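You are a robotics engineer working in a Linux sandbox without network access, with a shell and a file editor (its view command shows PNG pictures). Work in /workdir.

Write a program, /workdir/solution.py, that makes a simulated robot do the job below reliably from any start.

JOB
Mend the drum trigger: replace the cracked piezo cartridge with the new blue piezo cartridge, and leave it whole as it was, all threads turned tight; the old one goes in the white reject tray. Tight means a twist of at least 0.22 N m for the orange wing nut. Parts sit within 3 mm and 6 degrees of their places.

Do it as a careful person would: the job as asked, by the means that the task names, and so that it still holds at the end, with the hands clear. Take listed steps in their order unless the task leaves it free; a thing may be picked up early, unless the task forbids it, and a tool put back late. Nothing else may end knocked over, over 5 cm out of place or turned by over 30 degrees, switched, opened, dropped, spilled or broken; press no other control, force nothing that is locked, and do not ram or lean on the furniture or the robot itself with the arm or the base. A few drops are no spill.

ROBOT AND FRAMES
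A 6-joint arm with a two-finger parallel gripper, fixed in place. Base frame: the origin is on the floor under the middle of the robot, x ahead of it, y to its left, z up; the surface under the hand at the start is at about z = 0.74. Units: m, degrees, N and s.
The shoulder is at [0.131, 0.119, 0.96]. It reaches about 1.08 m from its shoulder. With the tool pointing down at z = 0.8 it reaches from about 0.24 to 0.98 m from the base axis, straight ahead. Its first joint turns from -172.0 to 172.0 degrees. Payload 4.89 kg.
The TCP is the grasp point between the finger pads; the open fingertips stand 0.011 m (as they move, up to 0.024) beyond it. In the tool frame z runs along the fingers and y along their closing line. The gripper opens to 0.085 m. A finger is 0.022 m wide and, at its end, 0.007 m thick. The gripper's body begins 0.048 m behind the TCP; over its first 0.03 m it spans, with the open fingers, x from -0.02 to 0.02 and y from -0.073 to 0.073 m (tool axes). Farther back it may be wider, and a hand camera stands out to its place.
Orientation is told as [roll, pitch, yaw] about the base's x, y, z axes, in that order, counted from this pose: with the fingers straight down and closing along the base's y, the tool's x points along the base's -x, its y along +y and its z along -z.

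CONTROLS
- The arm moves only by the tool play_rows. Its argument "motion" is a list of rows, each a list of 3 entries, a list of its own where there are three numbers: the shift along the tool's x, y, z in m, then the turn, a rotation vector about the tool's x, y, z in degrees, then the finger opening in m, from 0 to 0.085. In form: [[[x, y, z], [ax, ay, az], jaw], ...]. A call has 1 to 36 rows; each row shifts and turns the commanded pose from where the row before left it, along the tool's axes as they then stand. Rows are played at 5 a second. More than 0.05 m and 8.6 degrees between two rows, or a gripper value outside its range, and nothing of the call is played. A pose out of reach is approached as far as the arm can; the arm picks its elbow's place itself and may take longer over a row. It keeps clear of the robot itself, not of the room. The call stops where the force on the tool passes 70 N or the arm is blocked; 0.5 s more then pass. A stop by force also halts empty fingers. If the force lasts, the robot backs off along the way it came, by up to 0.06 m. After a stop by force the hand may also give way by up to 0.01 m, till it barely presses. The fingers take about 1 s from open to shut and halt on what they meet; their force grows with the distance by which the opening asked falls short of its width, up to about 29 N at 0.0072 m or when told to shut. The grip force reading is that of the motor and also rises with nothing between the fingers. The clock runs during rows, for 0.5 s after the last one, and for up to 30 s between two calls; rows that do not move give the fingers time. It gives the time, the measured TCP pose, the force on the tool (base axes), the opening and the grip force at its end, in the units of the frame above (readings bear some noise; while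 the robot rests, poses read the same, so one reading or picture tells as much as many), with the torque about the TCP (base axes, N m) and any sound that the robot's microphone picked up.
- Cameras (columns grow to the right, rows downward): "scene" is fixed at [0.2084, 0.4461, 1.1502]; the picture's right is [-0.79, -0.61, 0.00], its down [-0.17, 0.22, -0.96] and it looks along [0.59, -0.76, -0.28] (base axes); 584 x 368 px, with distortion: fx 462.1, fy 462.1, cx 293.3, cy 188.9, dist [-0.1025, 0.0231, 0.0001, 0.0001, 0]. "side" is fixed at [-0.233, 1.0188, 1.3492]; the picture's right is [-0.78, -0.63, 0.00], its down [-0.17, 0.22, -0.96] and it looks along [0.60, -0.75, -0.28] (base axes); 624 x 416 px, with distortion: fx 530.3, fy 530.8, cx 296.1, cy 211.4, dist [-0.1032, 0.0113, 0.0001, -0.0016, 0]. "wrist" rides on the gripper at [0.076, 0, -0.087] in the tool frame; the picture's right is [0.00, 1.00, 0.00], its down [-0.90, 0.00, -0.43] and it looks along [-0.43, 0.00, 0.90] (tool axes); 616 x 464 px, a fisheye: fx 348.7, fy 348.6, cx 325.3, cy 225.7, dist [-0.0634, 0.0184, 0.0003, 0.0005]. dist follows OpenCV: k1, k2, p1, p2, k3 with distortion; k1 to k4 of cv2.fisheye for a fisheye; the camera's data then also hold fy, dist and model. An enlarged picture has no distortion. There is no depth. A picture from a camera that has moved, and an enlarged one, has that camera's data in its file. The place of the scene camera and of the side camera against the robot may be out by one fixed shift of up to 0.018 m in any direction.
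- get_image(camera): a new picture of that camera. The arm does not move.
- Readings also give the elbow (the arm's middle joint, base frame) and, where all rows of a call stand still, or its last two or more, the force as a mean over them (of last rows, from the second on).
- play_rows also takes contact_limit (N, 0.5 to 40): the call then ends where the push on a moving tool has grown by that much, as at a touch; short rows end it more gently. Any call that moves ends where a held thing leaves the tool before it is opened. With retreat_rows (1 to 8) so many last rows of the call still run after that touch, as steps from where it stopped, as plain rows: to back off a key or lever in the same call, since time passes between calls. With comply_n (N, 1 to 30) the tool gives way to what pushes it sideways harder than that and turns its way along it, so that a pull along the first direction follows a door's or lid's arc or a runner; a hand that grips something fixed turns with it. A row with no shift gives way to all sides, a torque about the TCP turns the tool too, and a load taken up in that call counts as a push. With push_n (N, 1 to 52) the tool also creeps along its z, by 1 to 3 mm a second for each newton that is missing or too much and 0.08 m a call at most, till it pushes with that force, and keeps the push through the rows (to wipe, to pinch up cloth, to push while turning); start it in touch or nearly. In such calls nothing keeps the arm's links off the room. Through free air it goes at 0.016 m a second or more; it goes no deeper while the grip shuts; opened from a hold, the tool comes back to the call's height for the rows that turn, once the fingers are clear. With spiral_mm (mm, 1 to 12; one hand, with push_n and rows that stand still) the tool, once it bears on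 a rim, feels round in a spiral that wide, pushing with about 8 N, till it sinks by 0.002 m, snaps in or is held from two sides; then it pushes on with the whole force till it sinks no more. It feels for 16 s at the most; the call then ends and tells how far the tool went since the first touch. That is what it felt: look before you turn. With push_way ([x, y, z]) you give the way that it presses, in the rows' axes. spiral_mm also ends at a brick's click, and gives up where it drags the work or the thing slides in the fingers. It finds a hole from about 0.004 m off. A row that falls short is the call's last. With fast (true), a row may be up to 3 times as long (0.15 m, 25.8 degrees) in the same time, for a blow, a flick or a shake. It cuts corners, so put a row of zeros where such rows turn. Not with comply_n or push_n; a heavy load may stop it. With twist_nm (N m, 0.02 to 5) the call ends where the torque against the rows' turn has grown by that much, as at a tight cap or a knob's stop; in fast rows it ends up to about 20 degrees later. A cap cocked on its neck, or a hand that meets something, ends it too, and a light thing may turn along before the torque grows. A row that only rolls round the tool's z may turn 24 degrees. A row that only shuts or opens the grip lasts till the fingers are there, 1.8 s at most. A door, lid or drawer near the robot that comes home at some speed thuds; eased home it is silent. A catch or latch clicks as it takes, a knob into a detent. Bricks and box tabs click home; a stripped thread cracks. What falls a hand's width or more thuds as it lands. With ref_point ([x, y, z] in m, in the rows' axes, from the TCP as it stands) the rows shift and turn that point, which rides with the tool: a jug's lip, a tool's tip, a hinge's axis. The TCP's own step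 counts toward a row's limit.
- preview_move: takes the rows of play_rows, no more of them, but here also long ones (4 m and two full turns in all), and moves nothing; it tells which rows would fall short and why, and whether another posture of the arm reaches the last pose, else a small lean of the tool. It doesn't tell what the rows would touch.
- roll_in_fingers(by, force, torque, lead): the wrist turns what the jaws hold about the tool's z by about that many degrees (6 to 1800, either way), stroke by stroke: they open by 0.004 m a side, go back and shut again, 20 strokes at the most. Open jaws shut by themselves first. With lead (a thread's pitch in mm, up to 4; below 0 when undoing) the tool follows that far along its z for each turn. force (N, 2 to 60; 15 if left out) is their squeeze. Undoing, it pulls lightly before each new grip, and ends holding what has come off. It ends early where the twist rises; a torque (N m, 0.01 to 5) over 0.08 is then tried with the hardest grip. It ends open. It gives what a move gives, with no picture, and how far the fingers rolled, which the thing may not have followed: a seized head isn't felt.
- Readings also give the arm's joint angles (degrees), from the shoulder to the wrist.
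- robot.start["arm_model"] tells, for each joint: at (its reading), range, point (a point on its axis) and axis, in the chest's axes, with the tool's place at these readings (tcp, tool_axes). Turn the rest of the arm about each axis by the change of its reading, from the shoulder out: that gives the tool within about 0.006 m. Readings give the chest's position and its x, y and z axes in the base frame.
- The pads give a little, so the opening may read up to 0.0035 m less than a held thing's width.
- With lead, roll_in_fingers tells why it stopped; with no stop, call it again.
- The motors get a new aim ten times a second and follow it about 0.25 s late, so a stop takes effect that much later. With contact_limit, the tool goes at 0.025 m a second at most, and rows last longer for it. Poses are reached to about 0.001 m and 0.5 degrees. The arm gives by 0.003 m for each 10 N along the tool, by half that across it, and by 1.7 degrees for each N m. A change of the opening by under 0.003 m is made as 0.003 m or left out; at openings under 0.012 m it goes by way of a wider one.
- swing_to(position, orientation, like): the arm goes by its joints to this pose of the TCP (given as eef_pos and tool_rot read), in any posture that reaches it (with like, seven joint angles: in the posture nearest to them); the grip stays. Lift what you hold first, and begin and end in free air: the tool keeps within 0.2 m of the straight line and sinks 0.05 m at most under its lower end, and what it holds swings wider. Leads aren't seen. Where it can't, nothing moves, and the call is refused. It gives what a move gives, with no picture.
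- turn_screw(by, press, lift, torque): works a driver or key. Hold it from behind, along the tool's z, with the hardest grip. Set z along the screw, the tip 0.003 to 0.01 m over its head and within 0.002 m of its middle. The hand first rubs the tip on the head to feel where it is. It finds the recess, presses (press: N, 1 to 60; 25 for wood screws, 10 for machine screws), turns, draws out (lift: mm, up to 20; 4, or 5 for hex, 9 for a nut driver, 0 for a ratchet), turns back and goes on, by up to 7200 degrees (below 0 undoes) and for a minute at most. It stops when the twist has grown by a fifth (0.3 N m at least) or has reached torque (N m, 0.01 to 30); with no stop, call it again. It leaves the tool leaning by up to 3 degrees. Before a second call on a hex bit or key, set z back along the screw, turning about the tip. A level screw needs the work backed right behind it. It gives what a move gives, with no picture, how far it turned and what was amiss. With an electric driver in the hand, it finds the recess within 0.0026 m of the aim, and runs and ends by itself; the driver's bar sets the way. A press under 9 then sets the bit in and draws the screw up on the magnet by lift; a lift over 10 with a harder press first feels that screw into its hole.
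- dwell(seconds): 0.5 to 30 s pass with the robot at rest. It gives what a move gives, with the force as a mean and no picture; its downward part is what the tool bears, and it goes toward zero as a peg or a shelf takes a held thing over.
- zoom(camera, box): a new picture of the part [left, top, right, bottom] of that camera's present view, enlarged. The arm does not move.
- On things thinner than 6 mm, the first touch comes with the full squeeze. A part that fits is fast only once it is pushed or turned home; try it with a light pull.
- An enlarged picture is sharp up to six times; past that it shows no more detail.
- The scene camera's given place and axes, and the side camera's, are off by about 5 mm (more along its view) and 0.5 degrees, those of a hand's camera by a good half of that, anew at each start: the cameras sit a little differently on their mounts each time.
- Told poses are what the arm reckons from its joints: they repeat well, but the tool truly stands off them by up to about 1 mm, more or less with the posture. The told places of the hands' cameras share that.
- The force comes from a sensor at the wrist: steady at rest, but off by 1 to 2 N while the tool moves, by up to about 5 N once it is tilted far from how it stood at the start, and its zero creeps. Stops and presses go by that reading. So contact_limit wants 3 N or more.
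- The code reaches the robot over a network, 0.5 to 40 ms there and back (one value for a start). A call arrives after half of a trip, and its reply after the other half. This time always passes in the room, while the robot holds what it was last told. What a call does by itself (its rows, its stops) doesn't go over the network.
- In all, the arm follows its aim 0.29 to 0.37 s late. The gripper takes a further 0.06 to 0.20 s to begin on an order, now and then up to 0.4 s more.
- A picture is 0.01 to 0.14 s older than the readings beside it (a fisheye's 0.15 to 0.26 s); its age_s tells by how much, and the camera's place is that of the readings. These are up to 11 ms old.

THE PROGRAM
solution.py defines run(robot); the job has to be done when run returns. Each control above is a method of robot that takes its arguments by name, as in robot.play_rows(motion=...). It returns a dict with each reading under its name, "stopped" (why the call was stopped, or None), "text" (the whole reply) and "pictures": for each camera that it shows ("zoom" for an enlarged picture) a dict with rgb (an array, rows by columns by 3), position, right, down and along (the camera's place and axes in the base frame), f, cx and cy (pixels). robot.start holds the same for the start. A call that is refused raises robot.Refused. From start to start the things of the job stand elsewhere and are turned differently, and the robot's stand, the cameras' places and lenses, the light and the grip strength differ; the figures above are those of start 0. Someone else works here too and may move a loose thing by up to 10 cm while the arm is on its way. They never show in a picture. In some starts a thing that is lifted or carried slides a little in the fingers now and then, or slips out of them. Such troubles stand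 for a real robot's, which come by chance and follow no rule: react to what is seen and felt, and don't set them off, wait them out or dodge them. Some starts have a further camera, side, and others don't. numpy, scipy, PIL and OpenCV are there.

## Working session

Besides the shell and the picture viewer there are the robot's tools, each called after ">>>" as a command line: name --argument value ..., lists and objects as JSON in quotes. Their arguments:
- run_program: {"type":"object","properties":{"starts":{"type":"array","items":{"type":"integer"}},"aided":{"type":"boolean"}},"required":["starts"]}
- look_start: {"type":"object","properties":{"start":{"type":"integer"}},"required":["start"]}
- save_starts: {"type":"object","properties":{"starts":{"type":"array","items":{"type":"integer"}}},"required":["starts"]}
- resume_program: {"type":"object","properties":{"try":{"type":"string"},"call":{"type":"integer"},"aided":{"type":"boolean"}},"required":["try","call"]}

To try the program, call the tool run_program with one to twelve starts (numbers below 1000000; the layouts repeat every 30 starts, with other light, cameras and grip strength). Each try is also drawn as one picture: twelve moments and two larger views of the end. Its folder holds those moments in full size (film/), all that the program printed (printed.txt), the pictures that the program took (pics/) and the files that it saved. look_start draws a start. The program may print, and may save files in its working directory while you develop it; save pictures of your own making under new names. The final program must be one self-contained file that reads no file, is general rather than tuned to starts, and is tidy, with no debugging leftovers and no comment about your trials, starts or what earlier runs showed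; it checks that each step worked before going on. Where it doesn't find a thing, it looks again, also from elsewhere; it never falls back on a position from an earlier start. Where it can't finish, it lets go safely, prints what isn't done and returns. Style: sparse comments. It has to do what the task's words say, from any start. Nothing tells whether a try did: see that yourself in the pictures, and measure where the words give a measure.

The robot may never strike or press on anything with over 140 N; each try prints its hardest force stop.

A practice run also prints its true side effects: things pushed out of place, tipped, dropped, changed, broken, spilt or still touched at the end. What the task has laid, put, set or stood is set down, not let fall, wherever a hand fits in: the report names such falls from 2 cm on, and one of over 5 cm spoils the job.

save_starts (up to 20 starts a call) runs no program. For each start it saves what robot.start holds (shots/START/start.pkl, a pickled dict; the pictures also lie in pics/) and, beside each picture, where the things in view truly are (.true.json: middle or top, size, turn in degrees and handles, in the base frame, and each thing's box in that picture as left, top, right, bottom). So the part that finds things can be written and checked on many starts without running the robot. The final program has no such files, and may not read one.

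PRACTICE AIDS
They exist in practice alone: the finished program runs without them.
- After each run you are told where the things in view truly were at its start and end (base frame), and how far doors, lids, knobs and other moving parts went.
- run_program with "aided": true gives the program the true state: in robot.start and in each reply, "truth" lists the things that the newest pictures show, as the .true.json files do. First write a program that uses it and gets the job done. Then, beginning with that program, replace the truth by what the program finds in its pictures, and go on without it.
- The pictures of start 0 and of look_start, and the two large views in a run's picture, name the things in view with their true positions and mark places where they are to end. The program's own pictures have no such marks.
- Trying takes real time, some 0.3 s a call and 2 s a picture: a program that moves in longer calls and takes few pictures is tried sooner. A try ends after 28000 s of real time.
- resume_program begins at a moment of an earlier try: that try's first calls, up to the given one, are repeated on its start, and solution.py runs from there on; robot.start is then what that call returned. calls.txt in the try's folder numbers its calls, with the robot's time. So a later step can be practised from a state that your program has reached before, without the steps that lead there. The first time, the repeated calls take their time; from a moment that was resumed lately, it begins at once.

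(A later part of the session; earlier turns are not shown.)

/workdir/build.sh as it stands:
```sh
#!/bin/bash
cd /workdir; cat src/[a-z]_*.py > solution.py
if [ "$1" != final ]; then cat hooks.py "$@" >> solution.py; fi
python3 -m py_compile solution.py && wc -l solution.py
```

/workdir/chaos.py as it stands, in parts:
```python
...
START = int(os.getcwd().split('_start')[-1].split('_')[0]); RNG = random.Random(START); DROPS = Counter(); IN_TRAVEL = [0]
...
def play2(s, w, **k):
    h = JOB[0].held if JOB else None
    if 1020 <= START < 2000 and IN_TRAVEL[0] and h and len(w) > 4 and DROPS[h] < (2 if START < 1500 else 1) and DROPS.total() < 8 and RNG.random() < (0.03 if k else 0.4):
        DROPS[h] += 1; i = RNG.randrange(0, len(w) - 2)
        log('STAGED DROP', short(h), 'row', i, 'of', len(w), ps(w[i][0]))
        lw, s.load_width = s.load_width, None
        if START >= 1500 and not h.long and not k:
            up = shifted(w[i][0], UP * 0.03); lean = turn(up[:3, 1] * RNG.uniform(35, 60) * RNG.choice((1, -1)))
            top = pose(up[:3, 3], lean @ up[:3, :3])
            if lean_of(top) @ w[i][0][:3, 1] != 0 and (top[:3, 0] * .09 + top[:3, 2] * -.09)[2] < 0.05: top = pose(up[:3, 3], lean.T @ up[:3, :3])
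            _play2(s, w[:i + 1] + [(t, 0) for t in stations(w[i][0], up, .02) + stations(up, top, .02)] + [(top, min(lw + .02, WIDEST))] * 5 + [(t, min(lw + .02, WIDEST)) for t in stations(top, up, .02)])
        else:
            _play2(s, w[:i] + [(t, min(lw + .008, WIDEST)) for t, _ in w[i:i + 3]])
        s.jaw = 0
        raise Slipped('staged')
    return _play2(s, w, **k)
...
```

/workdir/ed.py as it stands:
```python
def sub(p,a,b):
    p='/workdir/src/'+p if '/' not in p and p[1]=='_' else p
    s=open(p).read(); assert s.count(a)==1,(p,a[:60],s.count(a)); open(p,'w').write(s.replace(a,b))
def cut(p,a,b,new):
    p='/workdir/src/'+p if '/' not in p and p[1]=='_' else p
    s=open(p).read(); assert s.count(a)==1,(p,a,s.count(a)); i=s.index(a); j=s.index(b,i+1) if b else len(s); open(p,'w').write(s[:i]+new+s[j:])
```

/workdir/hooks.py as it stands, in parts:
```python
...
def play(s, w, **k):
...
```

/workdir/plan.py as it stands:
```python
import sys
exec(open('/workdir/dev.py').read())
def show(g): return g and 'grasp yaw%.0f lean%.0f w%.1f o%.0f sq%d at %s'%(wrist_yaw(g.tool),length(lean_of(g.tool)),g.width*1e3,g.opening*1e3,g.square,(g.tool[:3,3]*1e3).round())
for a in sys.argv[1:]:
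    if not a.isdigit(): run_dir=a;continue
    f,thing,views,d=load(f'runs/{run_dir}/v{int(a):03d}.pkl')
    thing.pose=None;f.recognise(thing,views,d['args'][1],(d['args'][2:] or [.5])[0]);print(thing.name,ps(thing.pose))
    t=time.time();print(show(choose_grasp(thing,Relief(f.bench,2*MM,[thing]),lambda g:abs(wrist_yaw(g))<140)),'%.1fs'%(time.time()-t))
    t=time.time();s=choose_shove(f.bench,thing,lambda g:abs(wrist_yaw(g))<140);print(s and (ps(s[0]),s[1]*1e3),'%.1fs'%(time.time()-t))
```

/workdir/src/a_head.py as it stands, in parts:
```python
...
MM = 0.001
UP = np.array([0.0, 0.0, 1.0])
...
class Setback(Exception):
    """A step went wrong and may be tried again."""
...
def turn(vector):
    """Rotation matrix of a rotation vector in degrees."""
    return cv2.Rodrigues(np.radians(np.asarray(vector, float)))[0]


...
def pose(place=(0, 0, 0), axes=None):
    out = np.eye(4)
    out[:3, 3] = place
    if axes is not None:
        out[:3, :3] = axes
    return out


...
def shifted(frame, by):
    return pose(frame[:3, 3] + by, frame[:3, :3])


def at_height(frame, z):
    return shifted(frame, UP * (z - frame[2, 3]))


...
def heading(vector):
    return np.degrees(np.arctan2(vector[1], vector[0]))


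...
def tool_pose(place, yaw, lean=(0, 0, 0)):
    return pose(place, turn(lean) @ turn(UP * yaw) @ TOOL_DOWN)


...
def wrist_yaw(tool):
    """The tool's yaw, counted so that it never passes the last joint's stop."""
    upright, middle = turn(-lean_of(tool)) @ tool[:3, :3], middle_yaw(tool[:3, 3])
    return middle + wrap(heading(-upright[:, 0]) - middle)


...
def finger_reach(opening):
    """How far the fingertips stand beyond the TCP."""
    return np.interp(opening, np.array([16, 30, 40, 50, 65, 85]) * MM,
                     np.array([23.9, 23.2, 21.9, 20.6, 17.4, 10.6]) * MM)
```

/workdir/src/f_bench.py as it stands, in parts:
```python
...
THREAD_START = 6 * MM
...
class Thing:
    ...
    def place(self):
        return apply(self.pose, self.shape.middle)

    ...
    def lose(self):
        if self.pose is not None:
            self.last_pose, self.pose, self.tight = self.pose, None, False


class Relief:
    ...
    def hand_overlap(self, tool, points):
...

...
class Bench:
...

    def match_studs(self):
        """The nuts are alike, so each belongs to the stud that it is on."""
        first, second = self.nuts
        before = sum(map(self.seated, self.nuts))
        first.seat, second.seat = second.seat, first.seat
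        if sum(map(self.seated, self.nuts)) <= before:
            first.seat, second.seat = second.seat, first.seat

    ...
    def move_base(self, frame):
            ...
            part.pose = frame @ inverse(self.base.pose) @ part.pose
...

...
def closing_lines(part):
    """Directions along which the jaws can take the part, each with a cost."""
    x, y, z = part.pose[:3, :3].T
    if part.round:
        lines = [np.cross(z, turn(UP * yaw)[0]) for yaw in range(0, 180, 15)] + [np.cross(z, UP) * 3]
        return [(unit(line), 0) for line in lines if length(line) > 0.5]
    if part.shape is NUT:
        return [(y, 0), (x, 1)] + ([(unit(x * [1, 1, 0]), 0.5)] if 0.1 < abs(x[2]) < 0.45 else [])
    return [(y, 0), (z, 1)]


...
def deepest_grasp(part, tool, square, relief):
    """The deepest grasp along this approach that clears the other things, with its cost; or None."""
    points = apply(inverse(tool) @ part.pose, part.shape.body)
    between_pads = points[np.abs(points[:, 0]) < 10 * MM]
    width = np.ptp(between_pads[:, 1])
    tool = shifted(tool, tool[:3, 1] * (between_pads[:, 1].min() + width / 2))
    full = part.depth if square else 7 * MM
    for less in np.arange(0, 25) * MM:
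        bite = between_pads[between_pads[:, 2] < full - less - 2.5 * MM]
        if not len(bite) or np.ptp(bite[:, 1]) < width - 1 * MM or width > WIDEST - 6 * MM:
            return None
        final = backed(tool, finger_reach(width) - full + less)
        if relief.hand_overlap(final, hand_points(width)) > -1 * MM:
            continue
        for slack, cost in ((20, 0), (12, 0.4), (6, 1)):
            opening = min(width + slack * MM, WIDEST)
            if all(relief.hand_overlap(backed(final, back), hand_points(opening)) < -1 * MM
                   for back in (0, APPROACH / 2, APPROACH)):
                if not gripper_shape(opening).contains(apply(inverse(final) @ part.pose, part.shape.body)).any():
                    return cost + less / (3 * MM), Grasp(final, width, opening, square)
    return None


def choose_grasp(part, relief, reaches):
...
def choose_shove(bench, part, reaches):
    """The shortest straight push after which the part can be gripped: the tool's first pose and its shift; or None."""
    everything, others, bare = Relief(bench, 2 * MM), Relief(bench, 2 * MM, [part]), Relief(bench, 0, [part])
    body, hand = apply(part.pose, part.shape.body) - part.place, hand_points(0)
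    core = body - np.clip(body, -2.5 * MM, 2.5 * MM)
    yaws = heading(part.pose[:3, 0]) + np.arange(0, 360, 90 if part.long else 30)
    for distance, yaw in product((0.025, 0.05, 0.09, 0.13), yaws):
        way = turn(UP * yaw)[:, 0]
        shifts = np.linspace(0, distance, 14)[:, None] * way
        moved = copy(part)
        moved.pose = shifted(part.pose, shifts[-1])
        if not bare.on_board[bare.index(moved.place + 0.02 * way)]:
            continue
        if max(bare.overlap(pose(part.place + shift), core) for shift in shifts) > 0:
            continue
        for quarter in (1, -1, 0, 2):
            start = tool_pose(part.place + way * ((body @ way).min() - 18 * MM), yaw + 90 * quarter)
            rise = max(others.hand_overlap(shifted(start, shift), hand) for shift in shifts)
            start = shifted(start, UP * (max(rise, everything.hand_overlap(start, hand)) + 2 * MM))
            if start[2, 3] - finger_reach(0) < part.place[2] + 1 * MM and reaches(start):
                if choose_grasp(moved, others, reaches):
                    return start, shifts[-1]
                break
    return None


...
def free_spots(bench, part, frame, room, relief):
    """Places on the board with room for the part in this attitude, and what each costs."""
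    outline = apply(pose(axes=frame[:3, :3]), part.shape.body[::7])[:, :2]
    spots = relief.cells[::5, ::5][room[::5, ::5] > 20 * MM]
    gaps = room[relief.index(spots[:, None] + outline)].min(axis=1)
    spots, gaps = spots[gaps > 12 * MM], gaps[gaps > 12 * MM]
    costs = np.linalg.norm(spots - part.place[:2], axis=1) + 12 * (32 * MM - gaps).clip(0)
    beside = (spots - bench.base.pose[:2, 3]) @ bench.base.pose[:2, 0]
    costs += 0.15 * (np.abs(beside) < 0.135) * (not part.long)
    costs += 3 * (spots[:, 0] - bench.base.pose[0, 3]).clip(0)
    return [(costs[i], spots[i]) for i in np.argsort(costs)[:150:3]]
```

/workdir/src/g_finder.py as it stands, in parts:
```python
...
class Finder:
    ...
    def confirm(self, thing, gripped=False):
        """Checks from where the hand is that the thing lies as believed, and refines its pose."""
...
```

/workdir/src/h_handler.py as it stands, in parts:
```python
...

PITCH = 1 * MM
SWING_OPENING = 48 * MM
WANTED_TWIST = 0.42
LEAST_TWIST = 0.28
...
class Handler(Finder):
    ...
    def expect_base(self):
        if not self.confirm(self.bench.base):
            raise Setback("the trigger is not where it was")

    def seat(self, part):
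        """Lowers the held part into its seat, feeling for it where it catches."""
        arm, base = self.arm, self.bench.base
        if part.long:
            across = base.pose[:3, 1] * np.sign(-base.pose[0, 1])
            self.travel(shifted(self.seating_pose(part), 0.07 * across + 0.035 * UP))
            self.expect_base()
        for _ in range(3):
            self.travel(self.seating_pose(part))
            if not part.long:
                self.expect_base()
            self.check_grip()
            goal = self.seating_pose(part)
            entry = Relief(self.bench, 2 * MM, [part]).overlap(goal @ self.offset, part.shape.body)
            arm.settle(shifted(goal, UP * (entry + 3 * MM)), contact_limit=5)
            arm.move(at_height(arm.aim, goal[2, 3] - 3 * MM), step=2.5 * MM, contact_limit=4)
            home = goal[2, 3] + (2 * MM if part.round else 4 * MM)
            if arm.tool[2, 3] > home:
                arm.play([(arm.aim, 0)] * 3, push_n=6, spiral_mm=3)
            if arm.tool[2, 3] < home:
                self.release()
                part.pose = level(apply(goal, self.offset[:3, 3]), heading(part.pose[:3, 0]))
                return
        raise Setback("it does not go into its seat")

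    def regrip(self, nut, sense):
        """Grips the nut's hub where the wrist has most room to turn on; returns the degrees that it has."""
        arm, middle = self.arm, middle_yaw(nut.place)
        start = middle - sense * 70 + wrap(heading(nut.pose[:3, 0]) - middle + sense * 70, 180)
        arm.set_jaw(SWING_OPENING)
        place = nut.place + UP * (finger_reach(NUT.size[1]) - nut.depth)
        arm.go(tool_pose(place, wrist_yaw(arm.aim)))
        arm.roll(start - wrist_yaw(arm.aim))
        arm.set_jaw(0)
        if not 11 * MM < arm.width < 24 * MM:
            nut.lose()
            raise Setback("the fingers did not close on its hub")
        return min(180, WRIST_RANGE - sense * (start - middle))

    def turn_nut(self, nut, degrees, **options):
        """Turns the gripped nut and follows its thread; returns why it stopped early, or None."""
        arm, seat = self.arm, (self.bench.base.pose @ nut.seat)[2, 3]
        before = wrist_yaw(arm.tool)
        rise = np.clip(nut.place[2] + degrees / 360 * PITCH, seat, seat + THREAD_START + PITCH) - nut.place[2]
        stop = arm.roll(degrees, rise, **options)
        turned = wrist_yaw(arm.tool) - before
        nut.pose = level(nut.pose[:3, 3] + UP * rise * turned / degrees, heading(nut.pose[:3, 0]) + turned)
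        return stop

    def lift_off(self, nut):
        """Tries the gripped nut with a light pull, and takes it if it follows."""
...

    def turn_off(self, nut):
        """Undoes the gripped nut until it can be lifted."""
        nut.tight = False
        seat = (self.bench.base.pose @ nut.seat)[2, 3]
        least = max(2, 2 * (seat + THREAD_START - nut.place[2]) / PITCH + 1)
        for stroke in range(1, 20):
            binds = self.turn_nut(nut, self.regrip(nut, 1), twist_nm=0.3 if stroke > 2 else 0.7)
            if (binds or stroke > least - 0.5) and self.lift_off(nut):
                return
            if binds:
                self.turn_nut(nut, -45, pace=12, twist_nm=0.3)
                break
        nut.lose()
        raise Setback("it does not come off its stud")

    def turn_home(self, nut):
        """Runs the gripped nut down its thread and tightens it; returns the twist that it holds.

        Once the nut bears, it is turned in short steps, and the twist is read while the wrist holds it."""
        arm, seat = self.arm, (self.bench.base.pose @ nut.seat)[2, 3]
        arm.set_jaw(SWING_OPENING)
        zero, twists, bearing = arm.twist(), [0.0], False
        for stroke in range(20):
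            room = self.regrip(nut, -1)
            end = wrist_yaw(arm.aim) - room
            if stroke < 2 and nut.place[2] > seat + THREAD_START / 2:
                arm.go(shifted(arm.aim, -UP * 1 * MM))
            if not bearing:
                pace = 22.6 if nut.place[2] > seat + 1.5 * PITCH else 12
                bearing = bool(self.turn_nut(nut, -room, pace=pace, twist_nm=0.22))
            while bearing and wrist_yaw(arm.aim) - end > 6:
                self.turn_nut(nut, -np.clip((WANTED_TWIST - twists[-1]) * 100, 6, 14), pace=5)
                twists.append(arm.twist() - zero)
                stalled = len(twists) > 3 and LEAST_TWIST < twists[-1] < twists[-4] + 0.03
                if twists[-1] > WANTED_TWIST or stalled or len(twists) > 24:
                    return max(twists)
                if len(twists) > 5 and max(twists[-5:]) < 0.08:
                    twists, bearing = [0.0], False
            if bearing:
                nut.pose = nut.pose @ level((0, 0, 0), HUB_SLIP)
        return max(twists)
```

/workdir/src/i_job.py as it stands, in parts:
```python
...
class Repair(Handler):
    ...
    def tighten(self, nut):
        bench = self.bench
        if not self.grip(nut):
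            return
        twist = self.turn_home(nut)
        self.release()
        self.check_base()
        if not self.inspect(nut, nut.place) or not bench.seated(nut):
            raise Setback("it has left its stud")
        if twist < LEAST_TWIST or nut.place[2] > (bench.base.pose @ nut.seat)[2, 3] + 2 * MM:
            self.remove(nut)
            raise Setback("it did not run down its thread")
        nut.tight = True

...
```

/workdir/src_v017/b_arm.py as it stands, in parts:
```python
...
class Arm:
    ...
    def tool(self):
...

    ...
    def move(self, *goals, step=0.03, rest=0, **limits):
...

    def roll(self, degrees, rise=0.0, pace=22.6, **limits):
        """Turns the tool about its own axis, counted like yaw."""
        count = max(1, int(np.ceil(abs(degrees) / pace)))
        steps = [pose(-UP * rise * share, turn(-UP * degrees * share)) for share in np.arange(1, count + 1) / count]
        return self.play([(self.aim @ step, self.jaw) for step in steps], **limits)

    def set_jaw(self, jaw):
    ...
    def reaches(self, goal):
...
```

```bash
cd /workdir && python3 - <<'E'
from ed import *
cut('h_handler.py','    def turn_off(self, nut):','    def turn_home','''    def turn_off(self, nut):
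        """Undoes the gripped nut until it can be lifted. At the thread's end it may bind, so it is tried often there."""
        nut.tight = False
        seat = (self.bench.base.pose @ nut.seat)[2, 3]
        end = seat + THREAD_START - 0.75 * PITCH
        if nut.place[2] > end - PITCH and self.lift_off(nut):
            return
        for _ in range(20):
            pace, limit = (22.6, 0.3) if seat + PITCH < nut.place[2] < end else (8, 0.3 if nut.place[2] > end else 0.7)
            binds = self.turn_nut(nut, self.regrip(nut, 1), pace=pace, twist_nm=limit)
            if (binds or nut.place[2] > end + PITCH) and self.lift_off(nut):
                return
            if binds:
                self.turn_nut(nut, -45, pace=8, twist_nm=0.3)
                break
        nut.lose()
        raise Setback("it does not come off its stud")

''')
sub('h_handler.py','''                arm.play([(arm.aim, 0)] * 3, push_n=6, spiral_mm=3)
''','''                arm.play([(arm.aim, 0)] * 3, push_n=6, spiral_mm=3)
            if home < arm.tool[2, 3] < goal[2, 3] + entry - 6 * MM:
                arm.move(at_height(arm.aim, goal[2, 3] - 3 * MM), step=2.5 * MM, contact_limit=10)
''')
sub('h_handler.py','''        if not self.confirm(self.bench.base):
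            raise Setback("the trigger is not where it was")
''','''        """Checks on the base past the held part, which hides too much of it for a better measure."""
        believed = self.bench.base.pose
        if not self.confirm(self.bench.base):
            raise Setback("the trigger is not where it was")
        self.bench.move_base(believed)
''')
sub('f_bench.py','''        return [(y, 0), (x, 1)] +''','''        return [(y, 0), (x, 1), (z, 3)] +''')
cut('f_bench.py','        for quarter in (1, -1, 0, 2):','    return None\n\n\ndef righting','''        for aside, quarter in product((0, -8 * MM, 8 * MM), (1, -1, 0, 2)):
            start = tool_pose(part.place + way * ((body @ way).min() - 18 * MM) + across * aside, yaw + 90 * quarter)
            rise = max(others.hand_overlap(shifted(start, shift), hand) for shift in shifts)
            start = shifted(start, UP * (max(rise, everything.hand_overlap(start, hand)) + 2 * MM))
            met = part.place[2] + body[np.abs(body @ across - aside) < 5 * MM, 2]
            if (met > start[2, 3] - finger_reach(0) + 4 * MM).any() and reaches(start):
                if choose_grasp(moved, others, reaches):
                    return start, shifts[-1]
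                break
''')
sub('f_bench.py','        way = turn(UP * yaw)[:, 0]\n        shifts','        way, across, _ = turn(UP * yaw).T\n        shifts')
sub('f_bench.py','''    costs += 0.15 * (np.abs(beside) < 0.135) * (not part.long)
''','''    costs += 0.15 * (np.abs(beside) < 0.12 + part.shape.radius) * (part is not bench.plate) * (1 + part.long)
''')
E
python3 plan.py 018_start1025 10 018_start1027 93 018_start1506 80 017_start1025 85; python3 rp.py 018_start1025 10 018_start1027 93
```

```text
second wing nut [ 742.1 -193.7  761.9] tilt 91.0 yaw 88.1
grasp yaw88 lean30 w17.8 o38 sq0 at [ 742. -205.  781.] 0.2s
('[ 768.6 -202.6  775.2] tilt 180.0 yaw 88.1', array([-24.99,   0.85,   0.  ])) 0.2s
strike plate [651.  -90.7 764.1] tilt 27.8 yaw 90.1
None 0.3s
('[ 651.2 -198.8  789.9] tilt 180.0 yaw -179.9', array([-0.18, 90.  ,  0.  ])) 1.1s
strike plate [646.3 -38.1 764.7] tilt 34.6 yaw 90.0
None 0.3s
None 2.6s
rubber pad [705.5 -87.2 756.3] tilt 0.0 yaw 90.5
None 0.4s
('[ 706.5 -195.2  775.2] tilt 180.0 yaw -179.5', array([-0.44, 50.  ,  0.  ])) 1.4s
runs/018_start1025/v010.pkl inspect second wing nut True was True [ 742.1 -193.7  761.9] tilt 91.0 yaw 88.1 sup 0.95 tally 276 [0.96, 1.0, 0.99] 0.9s
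runs/018_start1027/v093.pkl inspect strike plate True was True [651.  -90.7 764.1] tilt 27.8 yaw 90.1 sup 0.97 tally 726 [0.97, 0.97, 0.97] 0.8s
```

View /workdir/v/m.png

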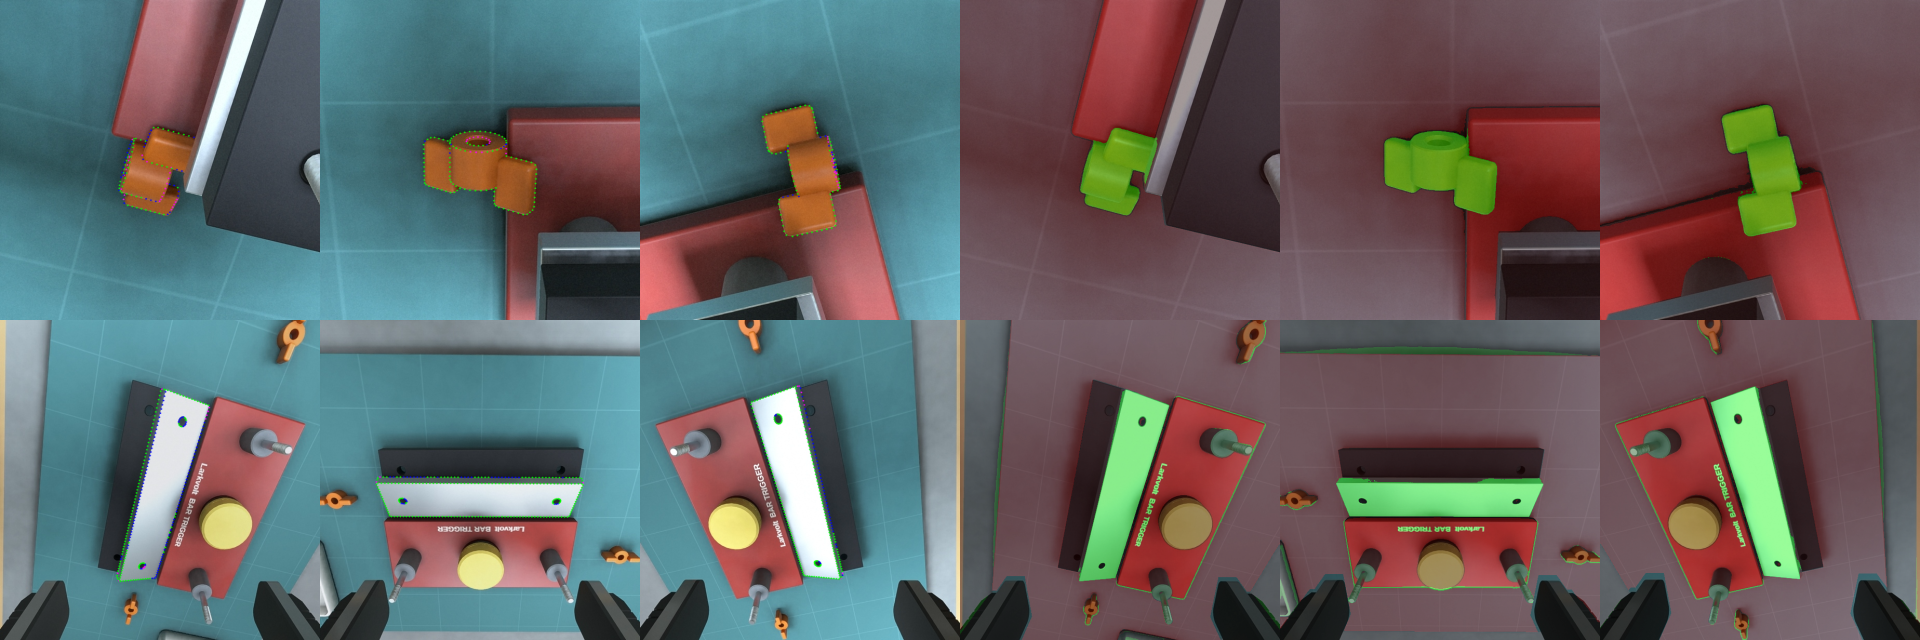

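```bash
cd /workdir && python3 - <<'E'
from ed import *
sub('f_bench.py','''    """The shortest straight push after which the part can be gripped: the tool's first pose and its shift; or None."""
''','''    """The shortest straight push that makes room to grip the part, or else the longest that is possible.

    Returns the tool's first pose and its shift, or None."""
''')
sub('f_bench.py','''    yaws = heading(part.pose[:3, 0]) + np.arange(0, 360, 90 if part.long else 30)
''','''    yaws, push = heading(part.pose[:3, 0]) + np.arange(0, 360, 90 if part.long else 30), None
''')
sub('f_bench.py','''                if choose_grasp(moved, others, reaches):
                    return start, shifts[-1]
                break
    return None
''','''                push = start, shifts[-1]
                if choose_grasp(moved, others, reaches):
                    return push
                break
    return push
''')
sub('f_bench.py','''    def match_studs(self):''','''    def rise(self, part):
        """How far the part stands above its seat."""
        return part.pose[2, 3] - (self.base.pose @ part.seat)[2, 3]

    def match_studs(self):''')
cut('h_handler.py','    def turn_off(self, nut):','    def turn_home','''    def turn_off(self, nut):
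        """Undoes the gripped nut until it can be lifted. It is turned slowly where it may be tight or bind."""
        nut.tight = False
        if self.bench.rise(nut) > THREAD_START - 2 * PITCH and self.lift_off(nut):
            return
        for _ in range(20):
            rise = self.bench.rise(nut)
            pace = FULL_PACE if PITCH < rise < THREAD_START - 0.75 * PITCH else 8
            binds = self.turn_nut(nut, self.regrip(nut, 1), pace=pace, twist_nm=0.3 if rise > PITCH else 0.7)
            if (binds or self.bench.rise(nut) > THREAD_START + 0.25 * PITCH) and self.lift_off(nut):
                return
            if binds:
                self.turn_nut(nut, -45, pace=8, twist_nm=0.3)
                break
        nut.lose()
        raise Setback("it does not come off its stud")

''')
sub('h_handler.py','''        arm, seat = self.arm, (self.bench.base.pose @ nut.seat)[2, 3]
        before = wrist_yaw(arm.tool)
        rise = np.clip(nut.place[2] + degrees / 360 * PITCH, seat, seat + THREAD_START + PITCH) - nut.place[2]
''','''        arm, height = self.arm, self.bench.rise(nut)
        before = wrist_yaw(arm.tool)
        rise = np.clip(height + degrees / 360 * PITCH, 0, THREAD_START + PITCH) - height
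''')
sub('h_handler.py','''        arm, seat = self.arm, (self.bench.base.pose @ nut.seat)[2, 3]
        arm.set_jaw(SWING_OPENING)''','''        arm, bench = self.arm, self.bench
        arm.set_jaw(SWING_OPENING)''')
sub('h_handler.py','nut.place[2] > seat + THREAD_START / 2','bench.rise(nut) > THREAD_START / 2')
sub('h_handler.py','pace = 22.6 if nut.place[2] > seat + 1.5 * PITCH else 12','pace = FULL_PACE if bench.rise(nut) > 1.5 * PITCH else 12')
sub('h_handler.py','PITCH = 1 * MM\n','PITCH = 1 * MM\nFULL_PACE = 22.6\n')
sub('b_arm.py','def roll(self, degrees, rise=0.0, pace=22.6, **limits):','def roll(self, degrees, rise, pace, **limits):')
sub('h_handler.py','arm.roll(start - wrist_yaw(arm.aim))','arm.roll(start - wrist_yaw(arm.aim), 0, FULL_PACE)')
sub('i_job.py','nut.place[2] > (bench.base.pose @ nut.seat)[2, 3] + 2 * MM','bench.rise(nut) > 2 * MM')
E
python3 plan.py 018_start1506 80; for r in 1027 1029 1506 1510 1513 1514; do echo == $r; awk '/STAGED/{print; n=0; on=1} on&&/inspect|close_on|set_down \[|!!/&&!/staged/{print; if(++n>=3) on=0}' runs/018_start$r/log.txt | cut -c7- | sed 's/sup.*\[/[/; s/  */ /g; s/^[0-9| ]*//' | cut -c1-110 | grep -v "set_down\|STAGED" ; done | head -90
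```

```text
strike plate [646.3 -38.1 764.7] tilt 34.6 yaw 90.0
None 0.3s
('[646.3  69.9 789.6] tilt 180.0 yaw 180.0', array([  -0.01, -130.  ,    0.  ])) 2.5s
== 1027
> inspect second [ 747 -179 758] 0.50 = True #10 [715.5 -161.6 832.7] t0.0 y-88.6
close_on second grasp(yaw91 lean0 w16.0 o36 sq1)
> inspect pad [ 740 -101 758] 0.50 = True #28 [715.8 -89.8 809.2] t4.9 y90.5
close_on pad grasp(yaw91 lean5 w36.0 o56 sq1)
> inspect cap [ 673 -190 758] 0.50 = True #66 [671.3 -187.9 766.7] t22.6 y129.1
close_on cap grasp(yaw13 lean23 w44.3 o64 sq1)
> inspect cap [ 612 -226 758] 0.50 = True #78 [613.2 -225.3 758.6] t0.0 y-163.8
close_on cap grasp(yaw45 lean0 w44.2 o64 sq1)
close_on plate grasp(yaw90 lean0 w44.0 o64 sq1)
> inspect plate [653 -91 758] 0.50 = True #93 [651.0 -90.7 764.1] t27.8 y90.1
!! make_room Setback('the fingers find no room round it')
!! install Setback('the fingers find no room round it')
== 1029
> inspect cap [762 -73 756] 0.50 = True #34 [755.2 -68.3 780.5] t26.5 y113.9
close_on cap grasp(yaw108 lean27 w44.3 o64 sq1)
> inspect cap [ 712 -210 757] 0.50 = True #40 [711.0 -206.3 766.7] t26.5 y126.1
close_on cracked grasp(yaw90 lean0 w34.0 o54 sq1)
> inspect cracked [ 784 -181 756] 0.50 = True #46 [782.6 -178.0 757.0] t0.0 y1.2
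close_on cracked grasp(yaw90 lean0 w34.0 o54 sq1)
> inspect new [ 687 -122 757] 0.50 = True #57 [690.1 -127.0 772.1] t0.0 y-14.1
close_on new grasp(yaw90 lean0 w34.0 o54 sq1)
close_on cap grasp(yaw-57 lean26 w44.3 o64 sq1)
> inspect plate [693 125 756] 0.50 = True #78 [694.1 125.3 760.0] t4.7 y90.7
close_on plate grasp(yaw91 lean5 w44.0 o64 sq1)
> inspect plate [694 109 756] 0.50 = True #84 [693.7 109.1 761.2] t5.5 y90.8
close_on plate grasp(yaw91 lean6 w44.0 o64 sq1)
close_on pad grasp(yaw91 lean0 w36.0 o56 sq1)
> inspect first [802 75 756] 0.50 = True #106 [811.6 72.3 757.7] t90.7 y-66.4
close_on first grasp(yaw24 lean0 w34.9 o55 sq0)
> inspect first [736 120 756] 0.50 = True #112 [743.7 124.6 757.1] t91.3 y155.4
close_on first grasp(yaw65 lean0 w36.0 o56 sq0)
== 1506
> inspect first [709 69 757] 0.50 = True #16 [708.8 67.5 766.4] t41.8 y-81.1
close_on first grasp(yaw97 lean42 w16.0 o36 sq1)
> inspect pad [667 -35 757] 0.50 = True #28 [665.6 -33.5 764.5] t31.2 y90.5
close_on pad grasp(yaw91 lean31 w36.0 o42 sq1)
> inspect cracked [732 -75 757] 0.50 = True #52 [725.4 -71.7 774.9] t10.5 y159.7
close_on cracked grasp(yaw105 lean10 w34.0 o54 sq1)
> inspect plate [647 -39 757] 0.50 = True #80 [646.3 -38.1 764.7] t34.6 y90.0
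!! make_room Setback('the fingers find no room round it')
!! install Setback('the fingers find no room round it')
== 1510
> inspect second [ 631 -140 756] 0.50 = True #10 [630.4 -136.9 757.4] t179.7 y-88.9
close_on first grasp(yaw91 lean0 w16.0 o36 sq1)
> inspect plate [609 217 756] 0.50 = True #28 [609.7 214.0 760.7] t21.9 y90.8
close_on plate grasp(yaw91 lean22 w44.0 o64 sq1)
> inspect cracked [494 374 756] 0.50 = False #46 sup 0.05 None
> inspect cracked [666 62 782] 0.20 = True #47 [665.6 60.9 771.4] t0.0 y91.3
close_on cracked grasp(yaw90 lean0 w34.0 o54 sq1)
== 1513
> inspect second [ 696 -198 757] 0.50 = True #10 [695.9 -197.4 763.4] t29.5 y-81.3
close_on second grasp(yaw98 lean30 w16.0 o36 sq1)
> inspect cracked [ 684 -117 757] 0.50 = False #47 sup 0.00 None
> inspect cracked [548 223 757] 0.50 = False #48 sup 0.06 None
> inspect cracked [ 744 -314 803] 0.20 = True #49 [739.3 -323.1 761.5] t0.0 y6.7
> inspect pad [635 -90 757] 0.50 = True #78 [635.5 -88.7 755.6] t0.0 y89.5
close_on pad grasp(yaw89 lean0 w36.0 o56 sq1)
close_on first grasp(yaw91 lean0 w16.0 o36 sq1)
== 1514
> inspect second [ 747 -128 757] 0.50 = True #10 [715.7 -111.4 831.3] t0.0 y-88.5
close_on second grasp(yaw91 lean0 w16.0 o36 sq1)
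!! turn_off Setback('it does not come off its stud')
> inspect cap [577 161 757] 0.50 = True #46 [577.7 176.7 757.8] t0.0 y-2.9
close_on cracked grasp(yaw90 lean0 w33.9 o54 sq1)
> inspect pad [701 83 757] 0.50 = True #82 [699.9 84.1 755.8] t0.0 y118.5
close_on pad grasp(yaw-62 lean0 w36.0 o48 sq1)
close_on first grasp(yaw-62 lean0 w16.0 o36 sq1)
> inspect first [622 97 757] 0.50 = True #96 [621.7 94.8 757.8] t0.0 y112.4
close_on first grasp(yaw-68 lean0 w16.0 o36 sq1)
close_on second grasp(yaw-63 lean0 w16.0 o36 sq1)
```

```bash
cd /workdir && python3 - <<'E'
from ed import *
sub('chaos.py',"RNG.random() < (0.03 if k else 0.4):","RNG.random() < ((0.03 if k else 0.4) if START < 1800 else (h.round and not k and h is not JOB[0].bench.old)):")
sub('chaos.py',"RNG.uniform(35, 60)","(RNG.uniform(35, 60) if START < 1800 else RNG.uniform(62, 80))")
sub('chaos.py',"UP * 0.03);","UP * (0.03 if START < 1800 else 0.06));")
E
./build.sh chaos.py && python3 lint.py
```

```text
1782 solution.py
undefined [] attrs []
unused [] ['TRUTH']
```

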